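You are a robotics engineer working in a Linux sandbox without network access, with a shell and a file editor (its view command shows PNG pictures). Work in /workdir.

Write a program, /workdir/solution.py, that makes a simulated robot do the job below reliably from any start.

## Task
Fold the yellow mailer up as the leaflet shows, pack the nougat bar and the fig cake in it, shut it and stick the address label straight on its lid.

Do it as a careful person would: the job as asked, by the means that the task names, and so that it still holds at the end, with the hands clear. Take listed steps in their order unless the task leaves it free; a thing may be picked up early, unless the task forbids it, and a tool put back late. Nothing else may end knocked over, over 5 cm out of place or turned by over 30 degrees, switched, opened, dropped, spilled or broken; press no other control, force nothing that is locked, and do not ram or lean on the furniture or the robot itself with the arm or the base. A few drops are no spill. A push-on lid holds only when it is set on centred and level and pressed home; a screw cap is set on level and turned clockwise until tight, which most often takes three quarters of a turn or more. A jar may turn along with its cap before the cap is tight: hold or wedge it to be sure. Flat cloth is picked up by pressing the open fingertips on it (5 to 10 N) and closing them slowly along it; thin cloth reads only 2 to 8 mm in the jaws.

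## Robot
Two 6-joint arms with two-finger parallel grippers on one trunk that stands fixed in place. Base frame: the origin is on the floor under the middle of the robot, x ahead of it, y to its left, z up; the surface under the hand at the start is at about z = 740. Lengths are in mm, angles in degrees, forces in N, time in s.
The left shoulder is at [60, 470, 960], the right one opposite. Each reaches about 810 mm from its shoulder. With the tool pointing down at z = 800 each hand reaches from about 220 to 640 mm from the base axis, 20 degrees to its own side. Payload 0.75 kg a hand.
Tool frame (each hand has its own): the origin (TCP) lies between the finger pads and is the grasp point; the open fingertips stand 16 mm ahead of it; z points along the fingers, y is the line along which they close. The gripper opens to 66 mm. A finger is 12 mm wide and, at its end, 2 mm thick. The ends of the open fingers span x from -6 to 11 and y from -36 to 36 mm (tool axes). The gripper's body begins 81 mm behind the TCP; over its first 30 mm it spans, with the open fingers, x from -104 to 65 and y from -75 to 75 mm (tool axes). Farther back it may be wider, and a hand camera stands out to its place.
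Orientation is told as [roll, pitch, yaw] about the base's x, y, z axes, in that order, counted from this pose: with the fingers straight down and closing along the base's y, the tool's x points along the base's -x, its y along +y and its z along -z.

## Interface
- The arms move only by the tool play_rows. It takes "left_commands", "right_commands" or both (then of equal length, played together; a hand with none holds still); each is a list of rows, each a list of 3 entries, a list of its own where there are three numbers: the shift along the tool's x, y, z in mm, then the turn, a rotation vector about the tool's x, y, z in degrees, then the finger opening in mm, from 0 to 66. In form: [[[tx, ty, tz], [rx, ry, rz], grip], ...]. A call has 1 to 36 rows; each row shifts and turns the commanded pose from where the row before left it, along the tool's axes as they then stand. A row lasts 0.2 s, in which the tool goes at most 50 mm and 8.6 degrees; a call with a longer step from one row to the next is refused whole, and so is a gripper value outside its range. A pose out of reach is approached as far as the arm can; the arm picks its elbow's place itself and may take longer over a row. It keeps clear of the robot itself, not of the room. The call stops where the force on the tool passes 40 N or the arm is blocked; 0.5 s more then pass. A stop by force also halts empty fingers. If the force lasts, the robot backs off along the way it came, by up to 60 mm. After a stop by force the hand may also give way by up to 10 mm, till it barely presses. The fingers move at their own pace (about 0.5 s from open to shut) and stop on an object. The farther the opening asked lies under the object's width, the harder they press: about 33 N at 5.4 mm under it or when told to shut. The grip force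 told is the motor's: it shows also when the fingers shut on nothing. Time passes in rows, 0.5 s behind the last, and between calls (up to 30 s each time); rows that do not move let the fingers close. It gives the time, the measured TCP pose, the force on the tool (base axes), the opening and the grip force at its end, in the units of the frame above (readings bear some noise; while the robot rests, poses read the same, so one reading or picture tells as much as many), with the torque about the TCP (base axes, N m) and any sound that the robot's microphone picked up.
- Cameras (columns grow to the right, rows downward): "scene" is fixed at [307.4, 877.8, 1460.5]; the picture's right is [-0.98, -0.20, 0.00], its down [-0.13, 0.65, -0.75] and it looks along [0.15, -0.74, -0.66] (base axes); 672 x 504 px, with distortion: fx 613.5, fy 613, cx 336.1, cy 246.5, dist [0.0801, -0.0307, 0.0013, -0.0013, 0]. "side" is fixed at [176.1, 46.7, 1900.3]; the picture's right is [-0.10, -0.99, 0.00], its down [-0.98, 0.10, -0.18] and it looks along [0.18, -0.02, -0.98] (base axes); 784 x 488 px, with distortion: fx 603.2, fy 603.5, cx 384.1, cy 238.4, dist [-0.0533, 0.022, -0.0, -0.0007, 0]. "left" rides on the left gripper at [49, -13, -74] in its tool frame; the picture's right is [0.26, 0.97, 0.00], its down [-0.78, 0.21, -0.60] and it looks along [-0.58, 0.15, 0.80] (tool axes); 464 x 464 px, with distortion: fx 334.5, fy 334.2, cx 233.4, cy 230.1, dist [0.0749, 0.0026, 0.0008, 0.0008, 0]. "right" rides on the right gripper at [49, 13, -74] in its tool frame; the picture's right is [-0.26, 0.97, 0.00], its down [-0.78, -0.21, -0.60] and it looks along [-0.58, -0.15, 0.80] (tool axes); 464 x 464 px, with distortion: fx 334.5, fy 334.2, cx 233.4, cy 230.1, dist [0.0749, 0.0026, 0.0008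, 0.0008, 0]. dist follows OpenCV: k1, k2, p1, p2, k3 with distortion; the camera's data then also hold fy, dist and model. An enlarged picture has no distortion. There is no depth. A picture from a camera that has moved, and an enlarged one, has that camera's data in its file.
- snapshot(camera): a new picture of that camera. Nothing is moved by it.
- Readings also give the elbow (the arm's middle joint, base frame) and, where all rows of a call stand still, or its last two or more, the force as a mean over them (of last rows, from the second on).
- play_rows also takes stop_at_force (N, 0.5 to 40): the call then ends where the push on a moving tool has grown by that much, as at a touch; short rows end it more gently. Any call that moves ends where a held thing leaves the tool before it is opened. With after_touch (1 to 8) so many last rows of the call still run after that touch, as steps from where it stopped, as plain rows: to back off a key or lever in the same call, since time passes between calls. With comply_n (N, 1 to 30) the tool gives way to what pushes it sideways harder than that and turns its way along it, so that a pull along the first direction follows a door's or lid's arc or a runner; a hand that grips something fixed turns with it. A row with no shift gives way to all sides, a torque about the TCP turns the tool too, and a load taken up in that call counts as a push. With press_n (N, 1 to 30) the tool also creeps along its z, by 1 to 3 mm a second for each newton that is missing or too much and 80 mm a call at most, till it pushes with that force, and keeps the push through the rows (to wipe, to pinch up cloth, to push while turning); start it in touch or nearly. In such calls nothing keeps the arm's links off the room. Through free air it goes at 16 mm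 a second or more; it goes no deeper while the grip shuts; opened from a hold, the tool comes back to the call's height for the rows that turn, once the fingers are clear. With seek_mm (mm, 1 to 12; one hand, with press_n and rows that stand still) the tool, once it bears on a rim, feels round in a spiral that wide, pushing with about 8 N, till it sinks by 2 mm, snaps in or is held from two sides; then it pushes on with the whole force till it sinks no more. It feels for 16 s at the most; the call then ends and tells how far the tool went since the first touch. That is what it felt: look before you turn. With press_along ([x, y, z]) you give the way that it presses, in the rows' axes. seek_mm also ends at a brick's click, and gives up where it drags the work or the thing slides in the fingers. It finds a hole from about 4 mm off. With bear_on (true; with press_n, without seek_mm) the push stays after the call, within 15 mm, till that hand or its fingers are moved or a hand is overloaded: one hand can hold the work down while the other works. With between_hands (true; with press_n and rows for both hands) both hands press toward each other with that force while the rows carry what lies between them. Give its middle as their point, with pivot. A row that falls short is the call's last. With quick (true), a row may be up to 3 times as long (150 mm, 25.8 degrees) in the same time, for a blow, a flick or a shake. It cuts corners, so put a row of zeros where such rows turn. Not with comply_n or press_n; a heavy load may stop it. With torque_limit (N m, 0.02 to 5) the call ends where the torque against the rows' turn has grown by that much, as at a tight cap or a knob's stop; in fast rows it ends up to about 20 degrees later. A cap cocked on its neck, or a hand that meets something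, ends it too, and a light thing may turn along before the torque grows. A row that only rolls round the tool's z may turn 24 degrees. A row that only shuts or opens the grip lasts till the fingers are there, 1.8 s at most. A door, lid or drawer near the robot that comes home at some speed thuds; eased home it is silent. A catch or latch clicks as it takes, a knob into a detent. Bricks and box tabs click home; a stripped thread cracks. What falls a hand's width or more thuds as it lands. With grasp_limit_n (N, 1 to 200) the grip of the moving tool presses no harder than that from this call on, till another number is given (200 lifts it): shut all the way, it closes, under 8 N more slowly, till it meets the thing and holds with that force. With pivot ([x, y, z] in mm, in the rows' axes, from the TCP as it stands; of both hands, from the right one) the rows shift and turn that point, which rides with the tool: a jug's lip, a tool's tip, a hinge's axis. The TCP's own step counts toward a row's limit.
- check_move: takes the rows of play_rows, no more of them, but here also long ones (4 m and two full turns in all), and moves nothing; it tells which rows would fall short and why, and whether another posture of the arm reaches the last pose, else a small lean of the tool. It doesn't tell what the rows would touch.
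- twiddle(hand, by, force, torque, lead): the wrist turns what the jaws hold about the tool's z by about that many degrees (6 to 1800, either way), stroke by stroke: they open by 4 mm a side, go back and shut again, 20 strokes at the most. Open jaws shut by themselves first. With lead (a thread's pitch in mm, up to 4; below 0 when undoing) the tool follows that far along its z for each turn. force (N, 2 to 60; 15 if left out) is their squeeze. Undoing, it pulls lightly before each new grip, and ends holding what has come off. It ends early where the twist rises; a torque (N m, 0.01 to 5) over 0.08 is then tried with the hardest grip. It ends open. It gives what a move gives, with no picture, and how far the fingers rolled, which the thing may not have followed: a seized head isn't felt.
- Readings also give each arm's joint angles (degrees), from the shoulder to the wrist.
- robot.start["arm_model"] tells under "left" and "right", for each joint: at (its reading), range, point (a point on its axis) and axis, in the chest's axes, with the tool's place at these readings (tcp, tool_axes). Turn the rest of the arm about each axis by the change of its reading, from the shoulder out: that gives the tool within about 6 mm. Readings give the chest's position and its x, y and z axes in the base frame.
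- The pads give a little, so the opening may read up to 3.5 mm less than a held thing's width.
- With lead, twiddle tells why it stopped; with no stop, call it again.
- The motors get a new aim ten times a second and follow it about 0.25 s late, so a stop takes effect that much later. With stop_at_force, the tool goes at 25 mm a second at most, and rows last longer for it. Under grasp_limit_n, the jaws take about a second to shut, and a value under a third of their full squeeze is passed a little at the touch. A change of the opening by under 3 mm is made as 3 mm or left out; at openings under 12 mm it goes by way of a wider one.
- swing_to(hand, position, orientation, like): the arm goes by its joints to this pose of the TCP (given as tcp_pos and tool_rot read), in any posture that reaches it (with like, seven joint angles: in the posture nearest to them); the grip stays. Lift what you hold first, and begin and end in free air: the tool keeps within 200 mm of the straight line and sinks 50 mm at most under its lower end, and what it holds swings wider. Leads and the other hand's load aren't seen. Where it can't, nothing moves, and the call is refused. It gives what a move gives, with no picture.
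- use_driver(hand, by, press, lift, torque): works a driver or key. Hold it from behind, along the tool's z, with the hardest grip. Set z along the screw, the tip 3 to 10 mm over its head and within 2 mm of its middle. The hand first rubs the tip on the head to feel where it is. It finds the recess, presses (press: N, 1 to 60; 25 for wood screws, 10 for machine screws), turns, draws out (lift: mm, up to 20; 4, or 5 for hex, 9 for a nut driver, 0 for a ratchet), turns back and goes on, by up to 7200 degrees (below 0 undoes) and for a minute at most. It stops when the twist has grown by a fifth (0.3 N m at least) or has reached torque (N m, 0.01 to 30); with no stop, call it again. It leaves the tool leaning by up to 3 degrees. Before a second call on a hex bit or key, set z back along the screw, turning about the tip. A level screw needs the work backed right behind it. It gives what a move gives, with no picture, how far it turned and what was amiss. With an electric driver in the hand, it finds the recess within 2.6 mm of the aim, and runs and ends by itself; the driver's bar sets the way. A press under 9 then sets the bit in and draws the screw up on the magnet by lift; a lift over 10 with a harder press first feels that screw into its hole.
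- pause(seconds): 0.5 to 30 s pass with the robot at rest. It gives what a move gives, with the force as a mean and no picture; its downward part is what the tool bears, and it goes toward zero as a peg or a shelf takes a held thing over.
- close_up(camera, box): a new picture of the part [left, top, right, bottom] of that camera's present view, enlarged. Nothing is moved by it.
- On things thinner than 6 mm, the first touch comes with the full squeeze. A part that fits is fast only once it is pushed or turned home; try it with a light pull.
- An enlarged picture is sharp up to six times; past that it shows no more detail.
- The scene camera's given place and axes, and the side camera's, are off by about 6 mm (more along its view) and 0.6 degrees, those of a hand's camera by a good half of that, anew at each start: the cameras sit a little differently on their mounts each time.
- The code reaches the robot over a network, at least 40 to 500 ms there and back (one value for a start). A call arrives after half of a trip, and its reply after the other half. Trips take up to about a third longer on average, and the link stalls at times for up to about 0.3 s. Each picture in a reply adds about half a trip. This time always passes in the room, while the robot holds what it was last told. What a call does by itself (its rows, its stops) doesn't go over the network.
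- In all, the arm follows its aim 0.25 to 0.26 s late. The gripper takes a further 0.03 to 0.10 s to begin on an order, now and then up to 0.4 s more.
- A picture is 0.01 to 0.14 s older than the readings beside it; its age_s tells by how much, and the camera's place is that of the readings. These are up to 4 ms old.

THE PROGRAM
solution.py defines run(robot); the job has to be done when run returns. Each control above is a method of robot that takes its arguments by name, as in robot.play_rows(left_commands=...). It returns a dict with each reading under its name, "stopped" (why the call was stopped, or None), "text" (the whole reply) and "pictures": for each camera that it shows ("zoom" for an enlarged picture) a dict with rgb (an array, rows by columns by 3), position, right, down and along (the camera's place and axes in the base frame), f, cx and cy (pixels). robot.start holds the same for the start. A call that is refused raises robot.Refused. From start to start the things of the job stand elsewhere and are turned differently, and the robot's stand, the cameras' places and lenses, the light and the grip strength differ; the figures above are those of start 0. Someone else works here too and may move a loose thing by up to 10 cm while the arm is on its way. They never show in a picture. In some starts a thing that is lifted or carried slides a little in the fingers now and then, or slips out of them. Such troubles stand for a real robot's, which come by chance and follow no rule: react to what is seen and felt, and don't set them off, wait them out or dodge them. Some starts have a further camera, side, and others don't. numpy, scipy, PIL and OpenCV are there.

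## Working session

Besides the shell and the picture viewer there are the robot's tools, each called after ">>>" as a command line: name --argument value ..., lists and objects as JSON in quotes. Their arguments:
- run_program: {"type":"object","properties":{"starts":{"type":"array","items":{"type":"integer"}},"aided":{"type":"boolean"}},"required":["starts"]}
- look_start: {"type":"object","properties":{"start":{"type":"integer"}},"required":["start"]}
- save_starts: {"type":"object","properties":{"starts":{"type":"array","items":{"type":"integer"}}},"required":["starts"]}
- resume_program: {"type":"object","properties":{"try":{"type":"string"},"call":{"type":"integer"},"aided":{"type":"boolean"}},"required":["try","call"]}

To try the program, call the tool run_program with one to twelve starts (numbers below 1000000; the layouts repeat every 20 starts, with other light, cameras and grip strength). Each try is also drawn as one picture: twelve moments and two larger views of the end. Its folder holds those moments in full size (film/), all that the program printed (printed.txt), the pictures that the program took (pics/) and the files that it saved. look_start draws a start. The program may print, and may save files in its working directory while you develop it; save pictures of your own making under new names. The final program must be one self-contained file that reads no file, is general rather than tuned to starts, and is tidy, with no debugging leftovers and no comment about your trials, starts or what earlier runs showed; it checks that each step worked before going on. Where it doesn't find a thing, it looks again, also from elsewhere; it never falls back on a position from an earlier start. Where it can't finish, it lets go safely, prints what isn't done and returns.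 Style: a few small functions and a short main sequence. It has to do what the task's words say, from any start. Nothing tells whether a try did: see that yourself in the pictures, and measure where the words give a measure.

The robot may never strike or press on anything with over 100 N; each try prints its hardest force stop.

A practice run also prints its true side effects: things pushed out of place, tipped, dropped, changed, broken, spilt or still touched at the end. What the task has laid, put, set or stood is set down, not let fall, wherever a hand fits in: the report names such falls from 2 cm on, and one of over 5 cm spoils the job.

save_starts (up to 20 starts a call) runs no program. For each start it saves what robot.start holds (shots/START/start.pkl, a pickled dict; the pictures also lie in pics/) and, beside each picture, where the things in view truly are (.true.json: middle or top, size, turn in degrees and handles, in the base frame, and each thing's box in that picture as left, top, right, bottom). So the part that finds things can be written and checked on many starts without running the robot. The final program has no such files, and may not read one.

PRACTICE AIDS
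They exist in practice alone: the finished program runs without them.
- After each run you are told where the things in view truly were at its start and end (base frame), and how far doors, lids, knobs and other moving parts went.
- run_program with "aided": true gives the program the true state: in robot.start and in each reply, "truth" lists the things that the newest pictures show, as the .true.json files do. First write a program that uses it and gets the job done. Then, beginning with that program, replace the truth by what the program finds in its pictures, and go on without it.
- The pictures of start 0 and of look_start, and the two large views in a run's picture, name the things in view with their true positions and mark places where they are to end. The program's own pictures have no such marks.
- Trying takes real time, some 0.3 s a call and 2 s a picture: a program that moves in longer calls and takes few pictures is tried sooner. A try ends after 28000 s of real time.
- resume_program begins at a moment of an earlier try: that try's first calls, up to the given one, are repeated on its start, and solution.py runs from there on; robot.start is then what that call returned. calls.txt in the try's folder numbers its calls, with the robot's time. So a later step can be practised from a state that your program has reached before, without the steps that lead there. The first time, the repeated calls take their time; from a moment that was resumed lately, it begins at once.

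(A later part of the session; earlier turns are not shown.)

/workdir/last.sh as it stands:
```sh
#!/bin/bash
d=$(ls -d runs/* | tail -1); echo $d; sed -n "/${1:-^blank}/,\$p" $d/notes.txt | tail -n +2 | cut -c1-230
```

```bash
cd /workdir && ./last.sh '^rel # 75' | cut -c1-130 | sed 's/rot \[[^]]*\]//' | tr -s ' '; head -c 700 runs/020*/printed.txt
```

```text
runs/020_start11
 WATCH first [26.6, 26.6, 26.6, 26.6, 26.6] ([407.0, 3.0, 741.0], -91.0, 0)
75 r # 83 aim [282. -30.7 779.5] err [0. 0. 0.] F [8.7 9. 2.3] w 0.0
 WATCH held [22.5] ([401.0, 4.0, 741.0], -91.0, 0)
 WATCH free [13.5, 13.5, 13.5] ([409.0, 3.0, 741.0], -88.0, 0)
90 r # 87 aim [287.1 -32.4 757.1] err [0. 0. 0.] F [ 9.6 9.7 -9.9] w 0.0
 WATCH held [13.5] ([409.0, 3.0, 741.0], -88.0, 0)
 WATCH free [13.5, 13.5, 13.6] ([409.0, 3.0, 742.0], -88.0, 0)
105 r # 91 aim [287.1 -32.8 755.5] err [0. 0. 0.] F [ 9.7 10. -10.8] w 0.0
 WATCH held [13.6] ([409.0, 3.0, 742.0], -88.0, 0)
 WATCH free [13.7, 13.7, 13.7] ([410.0, 4.0, 742.0], -88.0, 0)
105 r # 95 aim [288.1 -33.1 757.9] err [0. 0. 0.] F [10.6 10.3 -9.7] w 0.0
 WATCH held [13.7] ([410.0, 4.0, 742.0], -88.0, 0)
 WATCH free [13.7, 13.7, 13.7] ([410.0, 4.0, 742.0], -88.0, 0)
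105 r # 99 aim [287.1 -33.1 757. ] err [0. 0. 0.] F [10.2 10.6 -9.1] w 0.0
 WATCH held [13.7, 13.7] ([410.0, 4.0, 742.0], -88.0, 0)
 WATCH free [13.7, 13.7, 13.7] ([410.0, 4.0, 742.0], -88.0, 0)
120 r # 104 aim [287.2 -33.4 756.7] err [0. 0. 0.] F [ 9. 10.4 -10.8] w 0.0
 WATCH held [13.7] ([410.0, 4.0, 742.0], -88.0, 0)
 WATCH free [13.7, 13.7, 13.7] ([410.0, 4.0, 741.0], -88.0, 0)
135 r # 108 aim [287.7 -32.5 756.5] err [0. 0. 0.] F [ 8.7 10.4 -10.9] w 0.0
 WATCH held [13.7] ([410.0, 4.0, 741.0], -88.0, 0)
 WATCH free [13.7, 13.7, 13.7] ([410.0, 4.0, 741.0], -88.0, 0)
150 r # 112 aim [287.6 -32. 757.2] err [0. 0. 0.] F [ 9. 9.9 -10.4] w 0.0
 WATCH held [13.7] ([410.0, 4.0, 741.0], -88.0, 0)
 WATCH free [13.7, 13.7, 13.7] ([410.0, 4.0, 742.0], -88.0, 0)
165 r # 116 aim [287.2 -33.8 756. ] err [0. 0. 0.] F [ 9.2 8.9 -9.5] w 0.0
 WATCH held [13.7] ([410.0, 4.0, 742.0], -88.0, 0)
 WATCH free [13.7, 13.7, 13.7] ([410.0, 4.0, 742.0], -88.0, 0)
STOP 83 None ["right hand out of reach, approached as far as the arm can: row 5 (row 5: the arm would meet the robot's body; short by 18.0 mm and 2.0 degrees)"]
STOP 84 stopped in row 6 (right hand): the force on the tool passed its limit at 54 N (the readings are from after the stop) (hand on the robot's body); the commanded pose is now the measured one ["right hand out of reach, approached as far as the arm can: row 5 (row 5: the arm would meet the robot's body; short by 4.0 mm and 0.0 degrees)"]
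STOP 87 None ["right hand out of reach, approached as far as the arm can: row 2 (row 2: the arm would meet the robot's body; short by 8.0 mm and 1.0 degrees)"]
STOP 88 stopped in row 5 (right hand
```

```bash
cd /workdir; ls; wc -l dev/*.py; cat build.sh last.sh
```

```text
__pycache__
build.sh
dev
exp
last.sh
notes.txt
pics
runs
shots
solution.py
start0
tmp
  138 dev/bot.py
   32 dev/harness.py
   31 dev/kin.py
   12 dev/lib0.py
  108 dev/model.py
   77 dev/motion.py
   69 dev/sense.py
   38 dev/task.py
  505 total
#!/bin/bash
# usage: build.sh exp.py [try call]
cat dev/motion.py dev/kin.py dev/model.py dev/sense.py dev/bot.py dev/harness.py dev/task.py $1 > solution.py
if [ -n "$2" ]; then echo "RESUME=('$2',$3)" >> solution.py; else echo "RESUME=None" >> solution.py; fi
python3 -m py_compile solution.py
#!/bin/bash
d=$(ls -d runs/* | tail -1); echo $d; sed -n "/${1:-^blank}/,\$p" $d/notes.txt | tail -n +2 | cut -c1-230
```

```bash
cd /workdir; cat dev/motion.py dev/kin.py dev/model.py
```

```text
import numpy as np, pickle, cv2
from scipy.spatial.transform import Rotation as Rot
R0=np.diag([-1.,1,-1])
HANDS=('left','right')
def rpy2R(r): return Rot.from_euler('xyz',r,degrees=True).as_matrix()@R0
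def R2rpy(R): return Rot.from_matrix(R@R0).as_euler('xyz',degrees=True).tolist()
def rv(v): return Rot.from_rotvec(np.array(v,float),degrees=True).as_matrix()
def logR(R): return Rot.from_matrix(R).as_rotvec(degrees=True)
def unit(v): v=np.array(v,float); return v/np.linalg.norm(v)
def T(p,R):
    M=np.eye(4); M[:3,:3]=R; M[:3,3]=p; return M
def frame(z,y=None,x=None):
    z=unit(z)
    if y is not None:
        x=unit(np.cross(y,z)); y=np.cross(z,x)
    else:
        y=unit(np.cross(z,x)); x=np.cross(y,z)
    return np.array([x,y,z]).T
class Bot:
    def __init__(s,robot):
        s.robot=robot; s.r=robot.start; s.log=[]
        s.cmd={h:s.read(h) for h in HANDS}
        s.grip={h:s.r[h+'_width'] for h in HANDS}
    def read(s,h): return T(s.r[h+'_tcp_pos'],rpy2R(s.r[h+'_tool_rot']))
    def swing(s,h,M,**k):
        s.r=s.robot.swing_to(hand=h,position=[float(v) for v in M[:3,3]],orientation=R2rpy(M[:3,:3]),**k); s.cmd[h]=M.copy(); return s.r
    def play(s,paths,**k):
        """paths: hand -> list of (pose, grip), one per row"""
        n=len(next(iter(paths.values())))
        for i in range(0,n,36):
            a={}
            for h,P in paths.items():
                rows=[]
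                for M,g in P[i:i+36]:
                    D=np.linalg.inv(s.cmd[h])@M
                    rows.append([D[:3,3].tolist(),logR(D[:3,:3]).tolist(),float(g)]); s.cmd[h]=M.copy(); s.grip[h]=g
                a[h+'_commands']=rows
            s.r=s.robot.play_rows(**a,**k)
            if s.r['stopped']:
                print('STOPPED',s.r['stopped']); break
        return s.r
    def go(s,step=40,turn=8,wait=0,kw={},**tg):
        """tg: hand -> pose | (pose,grip) | list of these"""
        W={}
        for h,v in tg.items():
            v=v if isinstance(v,list) else [v]; g=s.grip[h]; W[h]=[(s.cmd[h],g)]
            for w in v:
                if isinstance(w,tuple): w,g=w
                W[h].append((w,g))
        n=max(len(w) for w in W.values())
        for w in W.values(): w+= [w[-1]]*(n-len(w))
        P={h:[] for h in W}
        for i in range(1,n):
            k=1
            for w in W.values():
                A,B=w[i-1][0],w[i][0]
                k=max(k,int(np.ceil(max(np.linalg.norm(B[:3,3]-A[:3,3])/step,np.linalg.norm(logR(A[:3,:3].T@B[:3,:3]))/turn))))
            for h,w in W.items():
                A,B=w[i-1][0],w[i][0]; d=logR(A[:3,:3].T@B[:3,:3])
                for j in range(1,k+1): P[h].append((T(A[:3,3]+(B[:3,3]-A[:3,3])*j/k,A[:3,:3]@rv(d*j/k)),w[i][1]))
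        for h in P: P[h]+=[P[h][-1]]*wait
        return s.play(P,**kw)
    def show(s,h,tag=''):
        M=s.read(h); C=s.cmd[h]
        print(tag,h[0],'t',s.r['time'],'cmd',C[:3,3].round(1),'err',(M[:3,3]-C[:3,3]).round(1),'rot',logR(M[:3,:3]@C[:3,:3].T).round(1),'F',s.r.get(h+'_mean force',s.r[h+'_force']),'w',s.r[h+'_width'])
    def snap(s,cam,tag=''):
        r=s.robot.snapshot(camera=cam); p=r['pictures'][cam]
        s.log.append(dict(tag=tag,cam=cam,pic=p,r={k:v for k,v in s.r.items() if k not in('pictures','text')},truth=r.get('truth'),cmd={h:s.cmd[h].copy() for h in HANDS}))
        return p
    def zoom(s,cam,X,half,tag=''):
        p=s.robot.start['pictures'][cam]; d=np.array(X,float)-p['position']; z=d@p['along']; h=half*p['f']/z
        c=p['cx']+p['f']*(d@p['right'])/z,p['cy']+p['f']*(d@p['down'])/z
        H,W=p['rgb'].shape[:2]
        r=s.robot.close_up(camera=cam,box=[float(max(0,c[0]-h*W/H)),float(max(0,c[1]-h)),float(min(W,c[0]+h*W/H)),float(min(H,c[1]+h))])
        s.log.append(dict(tag=tag,cam=cam+'zoom',pic=r['pictures']['zoom'],r={k:v for k,v in s.r.items() if k not in('pictures','text')},truth=r.get('truth'),cmd={h:s.cmd[h].copy() for h in HANDS}))
        return r
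    def save(s): pickle.dump((s.robot.start,s.log),open('log.pkl','wb'))
SIDE={'left':1,'right':-1}
QLO=np.array([-175,-104,2,-175,-105,-175.]); QHI=np.array([175,70,178,175,126,175.])
def Rz(a): c,s=np.cos(np.radians(a)),np.sin(np.radians(a)); return np.array([[c,-s,0],[s,c,0],[0,0,1]])
def Ry(a): c,s=np.cos(np.radians(a)),np.sin(np.radians(a)); return np.array([[c,0,s],[0,1,0],[-s,0,c]])
def Rx(a): c,s=np.cos(np.radians(a)),np.sin(np.radians(a)); return np.array([[1,0,0],[0,c,-s],[0,s,c]])
L1=np.hypot(60,300); OFF=np.degrees(np.arctan2(60,300)); L2=300.; L3=199.7
def chain(h,q):
    sg=SIDE[h]; S=np.array([60,sg*470,960.])
    A=Rz(-sg*q[0]); B=A@Ry(q[1]); E=S+B@[60,0,300]; C=B@Ry(q[2]); W=E+C[:,2]*L2
    D=C@Rz(-sg*q[3]); R=D@Ry(q[4])@Rz(-sg*q[5])
    return T(W+R[:,2]*L3,R),[S,S,E,W,W,W],[-sg*A[:,2],A[:,1],A[:,1],-sg*C[:,2],D[:,1],-sg*R[:,2]]
def fk(h,q): return chain(h,q)[0]
def jac(h,q):
    M,P,A=chain(h,q)
    return np.array([np.r_[np.cross(a,M[:3,3]-p),a] for p,a in zip(P,A)]).T
def ik(h,M,near=None):
    sg=SIDE[h]; w=M[:3,3]-M[:3,2]*L3-[60,sg*470,960.]
    q1=-sg*np.degrees(np.arctan2(w[1],w[0])); r=np.hypot(w[0],w[1]); d=np.linalg.norm(w)
    c=(d*d-L1*L1-L2*L2)/(2*L1*L2)
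    if abs(c)>1: return None
    bend=np.arccos(c); up=np.arctan2(r,w[2])-np.arctan2(L2*np.sin(bend),L1+L2*np.cos(bend))
    q2=np.degrees(up)-OFF; q3=np.degrees(bend)+OFF
    G=(Rz(-sg*q1)@Ry(q2+q3)).T@M[:3,:3]
    a=np.degrees(np.arctan2(G[1,2],G[0,2])); b=np.degrees(np.arccos(np.clip(G[2,2],-1,1))); c=np.degrees(np.arctan2(G[2,1],-G[2,0]))
    q=np.array([q1,q2,q3,-sg*a,b,-sg*c])
    if near is not None:
        o=np.array([q1,q2,q3,-sg*a+180,-b,-sg*c+180])
        for v in (q,o): v[[3,5]]=near[[3,5]]+(v[[3,5]]-near[[3,5]]+180)%360-180
        if np.abs(o-near).sum()<np.abs(q-near).sum(): q=o
    return q
def q6(v): return np.array(v)[[0,1,3,4,5,6]]
TABLE=740.
THICK=2.8
def mirror(P): return [(-x,y) for x,y in P[::-1]]
def both(P): return P+mirror(P)
# name: (parent, hinge point, hinge axis, outline counter-clockwise in the flat blank)
PANELS={'base':(None,None,None,both([(98.2,-59),(98.2,59)])),
 'front':('base',(0,-59),(-1,0),both([(0,-108.5),(5,-109.8),(8.7,-113.5),(10,-118.5),(95,-118.5),(95,-59)])),
 'back':('base',(0,59),(1,0),both([(95,59),(95,118)])),
 'lid':('back',(0,118),(1,0),both([(87,118),(87,232.5)])),
 'tuck':('lid',(0,232.5),(1,0),both([(82.3,232.5),(82.3,264.5),(80.8,272.2),(76.4,278.6),(70,283),(62.3,284.5)]))}
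for _s,_n in ((1,'R'),(-1,'L')):
    _m=(lambda P:P) if _s>0 else mirror
    _ear=[(95,62),(145.7,62),(149.7,66),(149.7,99.5),(124,113.7),(95,115.5)]
    PANELS.update({
     'outer'+_n:('base',(_s*98.2,0),(0,-_s),_m([(98.2,-60.4),(157.2,-60.4),(157.2,60.4),(98.2,60.4)])),
     'top'+_n:('outer'+_n,(_s*157.2,0),(0,-_s),_m([(157.2,-56.2),(164,-56.2),(164,56.2),(157.2,56.2)])),
     'inner'+_n:('top'+_n,(_s*164,0),(0,-_s),_m([(164,-56.2),(220.6,-53),(220.6,53),(164,56.2)])),
     'bear'+_n:('back',(_s*95,0),(0,-_s),_m(_ear)),
     'fear'+_n:('front',(_s*95,0),(0,-_s),_m([(x,-y) for x,y in _ear[::-1]])),
     'wing'+_n:('lid',(_s*87,0),(0,-_s),_m([(87,119.5),(95,121.5),(104,126.5),(113,134.5),(123,147),(136.5,167.5),(136.5,207),(87,225)]))})
def panel_frames(ang):
    F={'base':np.eye(4)}
    for n,(par,pt,ax,_) in PANELS.items():
        if par:
            R=rv(np.array([*ax,0.])*ang.get(n,0)); c=np.array([*pt,THICK/2]); F[n]=F[par]@T(c-R@c,R)
    return F
def box_pose(x,y,yaw): return T([x,y,TABLE],Rz(yaw))
def xf(M,P): return np.asarray(P,float)@M[:3,:3].T+M[:3,3]
class Cam:
    def __init__(s,p,pose=None):
        s.rgb=p['rgb']; s.h,s.w=s.rgb.shape[:2]
        s.f=np.array([p['f'],p.get('fy',p['f'])]); s.c=np.array([p['cx'],p['cy']]); s.dist=np.array(p.get('dist',np.zeros(5)),float)
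        u,_,v=np.linalg.svd(np.array([p['right'],p['down'],p['along']]).T)
        s.told=T(p['position'],u@v); s.pose=s.told if pose is None else pose
    def project(s,P,pose=None):
        M=s.pose if pose is None else pose
        X=(np.asarray(P,float)-M[:3,3])@M[:3,:3]; z=np.maximum(X[...,2],1e-3)
        x,y=np.clip(X[...,0]/z,-2,2),np.clip(X[...,1]/z,-2,2); r=x*x+y*y; k1,k2,p1,p2,k3=s.dist
        m=np.minimum(r,1.3); g=1+k1*m+k2*m*m+k3*m**3
        return np.stack([x*g+2*p1*x*y+p2*(r+2*x*x),y*g+p1*(r+2*y*y)+2*p2*x*y],-1)*s.f+s.c
    def rays(s,uv):
        K=np.array([[s.f[0],0,s.c[0]],[0,s.f[1],s.c[1]],[0,0,1]])
        n=cv2.undistortPoints(np.asarray(uv,float).reshape(-1,1,2),K,s.dist)[:,0]
        return np.c_[n,np.ones(len(n))]@s.pose[:3,:3].T
    def on_plane(s,uv,z):
        d=s.rays(uv); return s.pose[:3,3]+d*((z-s.pose[2,3])/d[:,2])[:,None]
def sample(im,uv):
    uv=np.asarray(uv,np.float32)
    return cv2.remap(im,uv[...,0],uv[...,1],cv2.INTER_LINEAR,borderMode=cv2.BORDER_REPLICATE)
def yellowness(c):
    c=np.asarray(c,np.float32); return (np.minimum(c[...,0],c[...,1])-c[...,2])/(c.sum(-1)+40)
def edge_points(step=5):
    out=[]
    for n,(_,_,_,P) in PANELS.items():
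        P=np.array(P,float)
        for a,b in zip(P,np.roll(P,-1,0)):
            L=np.linalg.norm(b-a)
            if L<4: continue
            t=(b-a)/L; k=max(1,int((L-3)/step))
            for i in range(k): out.append((n,a+(b-a)*(i+.5)/k,t))
    return np.array([o[0] for o in out]),np.array([o[1] for o in out]),np.array([o[2] for o in out])
EN,EP,ET=edge_points()
def _free():
    out=EP+np.c_[ET[:,1],-ET[:,0]]*4
    return np.array([all(cv2.pointPolygonTest(np.array(v[3],np.float32),(float(p[0]),float(p[1])),False)<0 for v in PANELS.values()) for p in out])
FLAT=_free()
def flat_edges(cam,B,pose,reach):
    """matches the flat blank's outline to the picture: points, image normals, found places"""
    n3=np.c_[ET[FLAT,1],-ET[FLAT,0],np.zeros(FLAT.sum())]@B[:3,:3].T
    P=xf(B,np.c_[EP[FLAT],np.zeros(FLAT.sum())])
    facing=((pose[:3,3]-P)*n3).sum(1)>0
    P[:,2]+=np.where(facing,0,THICK)
    uv=cam.project(P,pose); t=cam.project(P+np.cross([0,0,1],n3),pose)-uv
    n=np.c_[t[:,1],-t[:,0]]; n/=np.linalg.norm(n,axis=1)[:,None]+1e-9
    n*=np.sign(((cam.project(P+n3,pose)-uv)*n).sum(1))[:,None]
    s=np.arange(-reach-4,reach+4.1,.5)
    C=sample(cam.rgb.astype(np.float32),uv[:,None]+n[:,None]*s[None,:,None])
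    Y=C[...,0]-C[...,2]*.7-C[...,1]*.3
    k=6; g=Y[:,:-4]-Y[:,4:]; g=g[:,k-2:-(k-2)]
    ins=C[:,:-2*k]; outs=C[:,2*k:]
    ok=(yellowness(ins)>.2)&(outs[...,1]>outs[...,0]*1.1)&(outs[...,1]>22)
    g0=np.where(ok,g,0); i=(g0/(1+(s[k:-k]/(reach*1.5))**2)).argmax(1); r=np.arange(len(i))
    w=np.clip(g[r[:,None],np.clip(i[:,None]+np.arange(-3,4),0,g.shape[1]-1)],0,None)**2
    d=s[k:-k][i]+(w*np.arange(-3,4)*.5).sum(1)/(w.sum(1)+1e-6)
    q=uv+n*d[:,None]
    good=(g0[r,i]>10)&(q>4).all(1)&(q[:,0]<cam.w-5)&(q[:,1]<cam.h-5)&(((P-pose[:3,3])@pose[:3,2])>30)
    return P[good],n[good],q[good],good
def nudge(M,x,c=None):
    c=M[:3,3] if c is None else c; R=rv(x[3:6]); return T(c-R@c+x[:3],R)@M
def fit_camera(cam,B,pose,reaches=(30,20,10,5,3),sig=(15,4),pivot=None):
    from scipy.optimize import least_squares
    x=np.zeros(6); W=np.repeat(1/np.array(sig,float),3)
    for reach in reaches:
        P,n,q,good=flat_edges(cam,B,nudge(pose,x,pivot),reach)
        sc=max(.4,reach/6)
        f=lambda x:np.r_[((cam.project(P,nudge(pose,x,pivot))-q)*n).sum(1)/sc,x*W]
        s=least_squares(f,x,loss='cauchy',max_nfev=20); x=s.x
    e=s.fun[:-6]*sc
    cov=np.linalg.inv(s.jac.T@s.jac+1e-9*np.eye(6))
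    return nudge(pose,x,pivot),dict(n=int((abs(e)<1).sum()),all=len(e),rms=float(np.median(abs(e))) if len(e) else 9,sd=np.sqrt(np.diag(cov)),e=e,good=good,x=x,cov=cov)
def draw(cam,B,ang={},pose=None,im=None,s=1):
    im=cv2.resize(cam.rgb[...,::-1],None,fx=s,fy=s) if im is None else im
    F=panel_frames(ang)
    for n,v in PANELS.items():
        P=np.array(v[3]+v[3][:1],float); P=np.concatenate([np.linspace(a,b,8) for a,b in zip(P,P[1:])])
        uv=(cam.project(xf(B@F[n],np.c_[P,np.full(len(P),THICK)]),pose)+.5)*s-.5
        cv2.polylines(im,[np.round(uv*16).astype(np.int32)],False,(255,0,255),1,cv2.LINE_AA,4)
    return im
```

```bash
cd /workdir; cat dev/bot.py dev/task.py dev/harness.py
```

```text
def blend(A,B,t): return T(A[:3,3]+(B[:3,3]-A[:3,3])*t,A[:3,:3]@rv(logR(A[:3,:3].T@B[:3,:3])*t))
def gap(A,B): return np.linalg.norm(A[:3,3]-B[:3,3]),np.linalg.norm(logR(A[:3,:3].T@B[:3,:3]))
KP=np.array([2.8,3.6,6.5,1.,2.2,.25])
class Fail(Exception): pass
class Arms:
    def __init__(s,robot,rig):
        s.robot=robot; s.rig=rig; s.r=robot.start; s.log=[]; s.calls=0
        s.q={h:s.read(h) for h in HANDS}      # where the joints are meant to be
        s.sent={h:s.q[h].copy() for h in HANDS}  # what the motors were told
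        s.grip={h:s.r[h+'_width'] for h in HANDS}
        s.lag={h:np.array([[.2,.85,.4,.3,.35,.3],[-.2,-1.45,-.55,-.3,-.45,-.3]]) for h in HANDS}
        s.way={h:np.zeros(6) for h in HANDS}; s.load={h:np.zeros(3) for h in HANDS}
    def told(s,h): return T(s.r[h+'_tcp_pos'],rpy2R(s.r[h+'_tool_rot']))
    def read(s,h):
        q=q6(s.r[h+'_joint angles']).astype(float); M=s.told(h); W=np.array([1,1,1,2,2,2.])
        J=jac(h,q); J[:3]*=np.pi/180; e=diff(M,fk(h,q),M[:3,3])
        return q+np.linalg.lstsq(np.r_[J*W[:,None],np.eye(6)*2],np.r_[e*W,np.zeros(6)],rcond=None)[0]
    def at(s,h): return s.rig.tool(h,s.read(h))
    def aim(s,h): return s.rig.tool(h,s.q[h])
    def force(s,h): return np.array(s.r.get(h+'_mean force',s.r[h+'_force']))
    def send(s,Q,**k):
        """Q: hand -> [(motor angles, grip)] one per row"""
        rows={h:[] for h in Q}; last={h:s.sent[h] for h in Q}; ends={h:[] for h in Q}
        for i in range(len(next(iter(Q.values())))):
            A={h:fk(h,last[h]) for h in Q}; B={h:fk(h,Q[h][i][0]) for h in Q}
            n=max(1,*[int(np.ceil(max(np.array(gap(A[h],B[h]))/[49,8.5]))) for h in Q])
            for h in Q:
                for j in range(n):
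                    D=np.linalg.inv(blend(A[h],B[h],j/n))@blend(A[h],B[h],(j+1)/n)
                    rows[h].append([D[:3,3].tolist(),logR(D[:3,:3]).tolist(),float(Q[h][i][1])])
                last[h]=Q[h][i][0]
        n=len(rows[h])
        for i in range(0,n,36):
            s.r=s.robot.play_rows(**{h+'_commands':v[i:i+36] for h,v in rows.items()},**k); s.calls+=1
            if s.r['stopped'] or 'short' in s.r['text']:
                print('STOP',s.calls,s.r['stopped'],[l for l in s.r['text'].split('\n') if 'short' in l])
                for h in Q: s.q[h]=s.read(h); s.sent[h]=s.q[h].copy(); s.grip[h]=Q[h][-1][1]; s.load[h]=np.zeros(3)
                return False
        for h in Q: s.sent[h]=last[h]; s.grip[h]=Q[h][-1][1]
        return True
    def run(s,Q,wait=0,**k):
        """Q: hand -> [(joint angles, grip)]; adds the lead that friction needs"""
        out={}
        for h,P in Q.items():
            out[h]=[]; prev=s.q[h]
            for q,g,F in P+[P[-1]]*wait:
                if (q<QLO).any() or (q>QHI).any(): raise Fail('joint limit %s %s'%(h,q.round()))
                s.way[h]=np.clip(s.way[h]+(q-prev)/.25,-1,1); prev=q; w=s.way[h]
                out[h].append((q+s.lag[h][0]*(1+w)/2+s.lag[h][1]*(1-w)/2+jac(h,q)[:3].T@F/1000/KP,g)); s.load[h]=F
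            s.q[h]=prev
        return s.send(out,**k)
    def plan(s,h,M,near):
        q=s.rig.joints(h,M,near)
        if q is None: raise Fail('out of reach %s %s'%(h,M[:3,3].round()))
        return q
    def go(s,step=25,turn=7,wait=0,kw={},joint=False,**tg):
        W={}
        for h,v in tg.items():
            g=s.grip[h]; W[h]=[(s.aim(h),g,s.load[h])]
            for w in (v if isinstance(v,list) else [v]):
                F=np.zeros(3)
                if isinstance(w,tuple):
                    if len(w)>2: F=np.array(w[2],float)
                    w,g=w[:2]
                W[h].append((W[h][-1][0] if w is None else w,g,F))
        n=max(len(w) for w in W.values())
        for w in W.values(): w+=[w[-1]]*(n-len(w))
        Q={h:[] for h in W}; q={h:s.q[h] for h in W}
        for i in range(1,n):
            k=max(1,*[int(np.ceil(max(np.array(gap(w[i-1][0],w[i][0]))/[step,turn])-1e-3)) for w in W.values()],*[int(np.linalg.norm(w[i][2]-w[i-1][2])/6+.99) for w in W.values()])
            if joint:
                end={h:s.plan(h,w[i][0],None) for h,w in W.items()}
                k=max(k,*[int(np.abs(end[h]-q[h]).max()/turn) for h in W])
            for h,w in W.items():
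                q0=q[h]
                for j in range(1,k+1):
                    q[h]=q0+(end[h]-q0)*j/k if joint else s.plan(h,blend(w[i-1][0],w[i][0],j/k),q[h])
                    Q[h].append((q[h],w[i][1],w[i-1][2]+(w[i][2]-w[i-1][2])*j/k))
        return s.run(Q,wait,**kw)
    def settle(s,*hands,tol=1.2,tries=4):
        for _ in range(tries):
            Q={}
            for h in hands:
                e=s.q[h]-s.read(h)
                if np.linalg.norm(s.at(h)[:3,3]-s.aim(h)[:3,3])<tol: continue
                t=s.sent[h]+e
                for j in range(6):
                    if abs(e[j])>.12 and e[j]*s.way[h][j]<=0:
                        s.way[h][j]=np.sign(e[j]); t[j]=s.q[h][j]+s.lag[h][int(e[j]<0),j]*.8
                Q[h]=[(t,s.grip[h])]
            if not Q: break
            s.send(Q)
    def show(s,h,tag=''):
        M=s.at(h); C=s.aim(h)
        note(tag,h[0],'#',s.calls,'aim',C[:3,3].round(1),'err',(M[:3,3]-C[:3,3]).round(1),'rot',logR(M[:3,:3]@C[:3,:3].T).round(1),'F',s.force(h),'w',s.r[h+'_width'])
    def keep(s,cam,r,tag):
        s.calls+=1; p=next(iter(r['pictures'].values()))
        s.log.append(dict(tag=tag,cam=cam,pic=p,r={k:v for k,v in s.r.items() if k not in('pictures','text')},truth=r.get('truth'),q={h:s.read(h) for h in HANDS},call=s.calls))
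        if 'truth' in r: s.r['truth']=r['truth']
        return p
    def snap(s,cam,tag=''): return s.keep(cam,s.robot.snapshot(camera=cam),tag)
    def zoom(s,cam,P,tag='',margin=10):
        c=Cam(s.robot.start['pictures'][cam],s.rig.fixed.get(cam)); uv=c.project(P)
        lo=np.maximum(uv.min(0)-margin,0); hi=np.minimum(uv.max(0)+margin,[c.w,c.h])
        return s.keep(cam,s.robot.close_up(camera=cam,box=[*lo.tolist(),*hi.tolist()]),tag)
NOTES=open('notes.txt','w')
def note(*a): print(*a,file=NOTES,flush=True)
np.set_printoptions(precision=1,suppress=True,linewidth=200)
def tilted(h,tilt,az,roll):
    """tool leaning by tilt toward az (0: away from its shoulder), roll as the last joint's"""
    sg=SIDE[h]; d=Rz(sg*(az-58))@[1.,0,0]; z=np.cos(np.radians(tilt))*np.array([0,0,-1])+np.sin(np.radians(tilt))*d
    return frame(z,x=-d-[0,0,.3])@Rz(-sg*roll)
PARK={h:T([330,SIDE[h]*400,1000],tilted(h,0,0,-60)) for h in HANDS}
def calibrate(robot):
    fixed=[n for n in robot.start['pictures'] if n not in HANDS]
    blank,score=find_blank([Cam(robot.start['pictures'][n]) for n in fixed])
    rig=Rig(robot.start,blank); a=Arms(robot,rig)
    a.go(joint=True,step=40,**PARK)
    B=box_pose(*blank); pts=xf(B,np.c_[EP,0*EP[:,0]])
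    for n in fixed:
        i=rig.add_fixed(n,a.zoom(n,pts)); note(n,i['n'],i['all'],i['rms'],i['x'],i['sd'])
    mid=xf(B,[0,50,0])
    for h in HANDS:
        sg=SIDE[h]
        for k,(tilt,az,roll,dist) in enumerate(VIEWS):
            R=tilted(h,tilt,az,roll); look=R@[-.58,.15*sg,.8]
            p=mid-look*dist-R@[49,-13*sg,-74]; p[0]=np.clip(p[0],280,520); p[2]=max(p[2],830)
            while True:
                q=ik(h,T(p,R))
                if q is not None and q[1]<62 and q[2]>30: break
                p+=unit([60-p[0],sg*470-p[1],0])*10
            a.go(joint=True,step=40,wait=1,**{h:T(p,R)}); a.show(h); 
            i=rig.add_view(h,a.read(h),a.told(h),a.snap(h)); note('  ',a.q[h],i['n'],i['all'],i['x'],i['sd'])
            if k==1: rig.solve()
        a.go(joint=True,step=40,**{h:PARK[h]})
    r=rig.solve(); note('blank',rig.blank,r.cost,rig.arm)
    return rig,a
VIEWS=[(0,0,-30,380),(10,0,-100,340),(35,0,-125,300),(35,-50,-70,300),(-15,0,10,300),(40,55,70,300),(15,0,100,340),(30,0,150,260)]
TIP=np.array([2.5,0,14.5])
def tip(B,p,R,y=0):
    R=B[:3,:3]@R; return T(xf(B,p)-R@(TIP+[0,y,0]),R)
def lean(tilt,az,roll=0):
    """in the box's axes: fingers lean by tilt toward azimuth az; roll 0: closing line in the leaning plane"""
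    return Rz(az)@Ry(-tilt)@frame([0,0,-1],y=[1,0,0])@Rz(roll)
def hinge(B,name,along=0,ang={}):
    """frame on a crease: x out along the unfolded panel, z the way it folds"""
    par,pt,ax,_=PANELS[name]; ax=np.array([*ax,0.]); u=np.cross([0,0,1],ax)
    return B@panel_frames(ang)[par]@T(np.array([*pt,THICK/2])+np.abs(ax)*along,np.c_[u,-ax,[0,0,1]])
def polar(r,th,off=0): c,s=np.cos(np.radians(th)),np.sin(np.radians(th)); return np.array([r*c+off*s,0,r*s-off*c])
def ramp(tilt,skew=0): return Ry(tilt)@frame([0,0,-1],y=[1,0,0])@Ry(skew)
def pad(H,p,R,w,flip=False):
    """tool pose with the inner tip corner of the outer finger at p"""
    R=H[:3,:3]@R; M=T(xf(H,p)-R@(TIP+[0,w/2,0]),R)
    return M@T([2*TIP[0],0,0],Rz(180)) if flip else M
def up(M,dz): return T([0,0,dz],np.eye(3))@M
def at(H,p,R,flip=False):
    R=H[:3,:3]@R@Rz(180*flip); return T(xf(H,p)-R@TIP,R)
def pry(a,h,H,width,skew=0,flip=False,gap=5,press=5,to=50,span=66):
    """one finger presses by the crease, the other closes on the flap's edge; the hand turns with the flap"""
    low=5.5*abs(np.sin(np.radians(skew)))
    def pose(th,dz): return up(at(H@T([0,0,0],Ry(-th)),[width+gap-span/2,0,low],ramp(2.4,skew),flip),dz)
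    a.go(joint=True,step=40,**{h:(pose(0,45),span)}); note(a.q[h])
    a.go(**{h:pose(0,10)}); a.settle(h)
    a.go(step=6,**{h:pose(-1,-press)}); a.show(h); tr(a,'down'); a.snap(h)
    w=span-gap
    for th in np.arange(-.5,4,.7):
        w-=3.2; a.go(wait=1,**{h:(pose(th,-press),w)}); a.show(h,th); tr(a,th); note(a.r[h+'_gripper_force'],w)
        if a.r[h+'_gripper_force']>4: break
    a.snap(h)
    w-=3.2
    for ths in ((th+1,th+3,7,10),(15,20),(25,30),(35,40),(45,to)):
        a.go(step=6,**{h:[(pose(t,-press),w) for t in ths]}); a.show(h); tr(a,ths); note(a.r[h+'_gripper_force'],w)
        if a.r[h+'_gripper_force']<10: w-=3.2
    a.snap(h)
    a.go(step=6,**{h:[(pose(to,2),span),(pose(to,2),span)]}); tr(a,'open')
    a.go(step=10,**{h:[pose(to,50),pose(0,80)]}); tr(a,'away')
class Tape:
    """development only: records calls, and replays an earlier try's replies up to a call"""
    def __init__(s,robot,resume):
        s.robot=robot; s.Refused=robot.Refused; s.tape=[]; s.old=[]; s.start=robot.start
        if resume:
            s.start,old=pickle.load(open('/workdir/runs/%s/tape.pkl'%resume[0],'rb')); s.old=old[:resume[1]]
    def __getattr__(s,name):
        def call(**k):
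            i=len(s.tape)
            if i<len(s.old):
                assert s.old[i][0]==name,(i,name,s.old[i][0]); r=s.old[i][2]
            else:
                try: r=getattr(s.robot,name)(**k)
                except s.robot.Refused as e: note('REFUSED',e); raise
            s.tape.append((name,k,r)); return dict(r)
        return call
def run(robot):
    t=Tape(robot,RESUME)
    try: main(t)
    except Fail as e: print('FAIL',e); note('FAIL',e)
    finally: pickle.dump((t.start,t.tape),open('tape.pkl','wb'))
SHORT={'left inner wall':'innerL','right inner wall':'innerR','left wall top':'topL','right wall top':'topR','left outer wall':'outerL','right outer wall':'outerR','left back ear':'bearL','right back ear':'bearR','left front ear':'fearL','right front ear':'fearR','front wall':'front','back wall':'back','lid':'lid','tuck flap':'tuck','left lid wing':'wingL','right lid wing':'wingR'}
def truth(r):
    t=r.get('truth') or []; ang={SHORT[x['name'][14:]]:x['now'] for x in t if 'now' in x}
    m=[x for x in t if x['name']=='yellow mailer']
    return (m[0]['centre'],m[0]['yaw'],m[0]['tilt']) if m else None,ang
def tr(a,tag=''):
    p,ang=truth(a.r); note(tag,'#',a.calls,'t',a.r['time'],p,' '.join('%s=%.0f'%(k,ang[k]) for k in PANELS if k in ang and abs(ang[k])>.6),[l for l in a.r['text'].split('\n') if 'sound' in l or 'click' in l])
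def peek(a,B,name,tag='',ang={},cam='side'):
    P=np.array(PANELS[name][3]); a.zoom(cam,xf(B@panel_frames(ang)[name],np.c_[P,0*P[:,0]]),margin=12); tr(a,tag)
def trueB(a,off=(3.5,-2.3)):
    p,_=truth(a.r); return box_pose(p[0][0]+off[0],p[0][1]+off[1],p[1])
```

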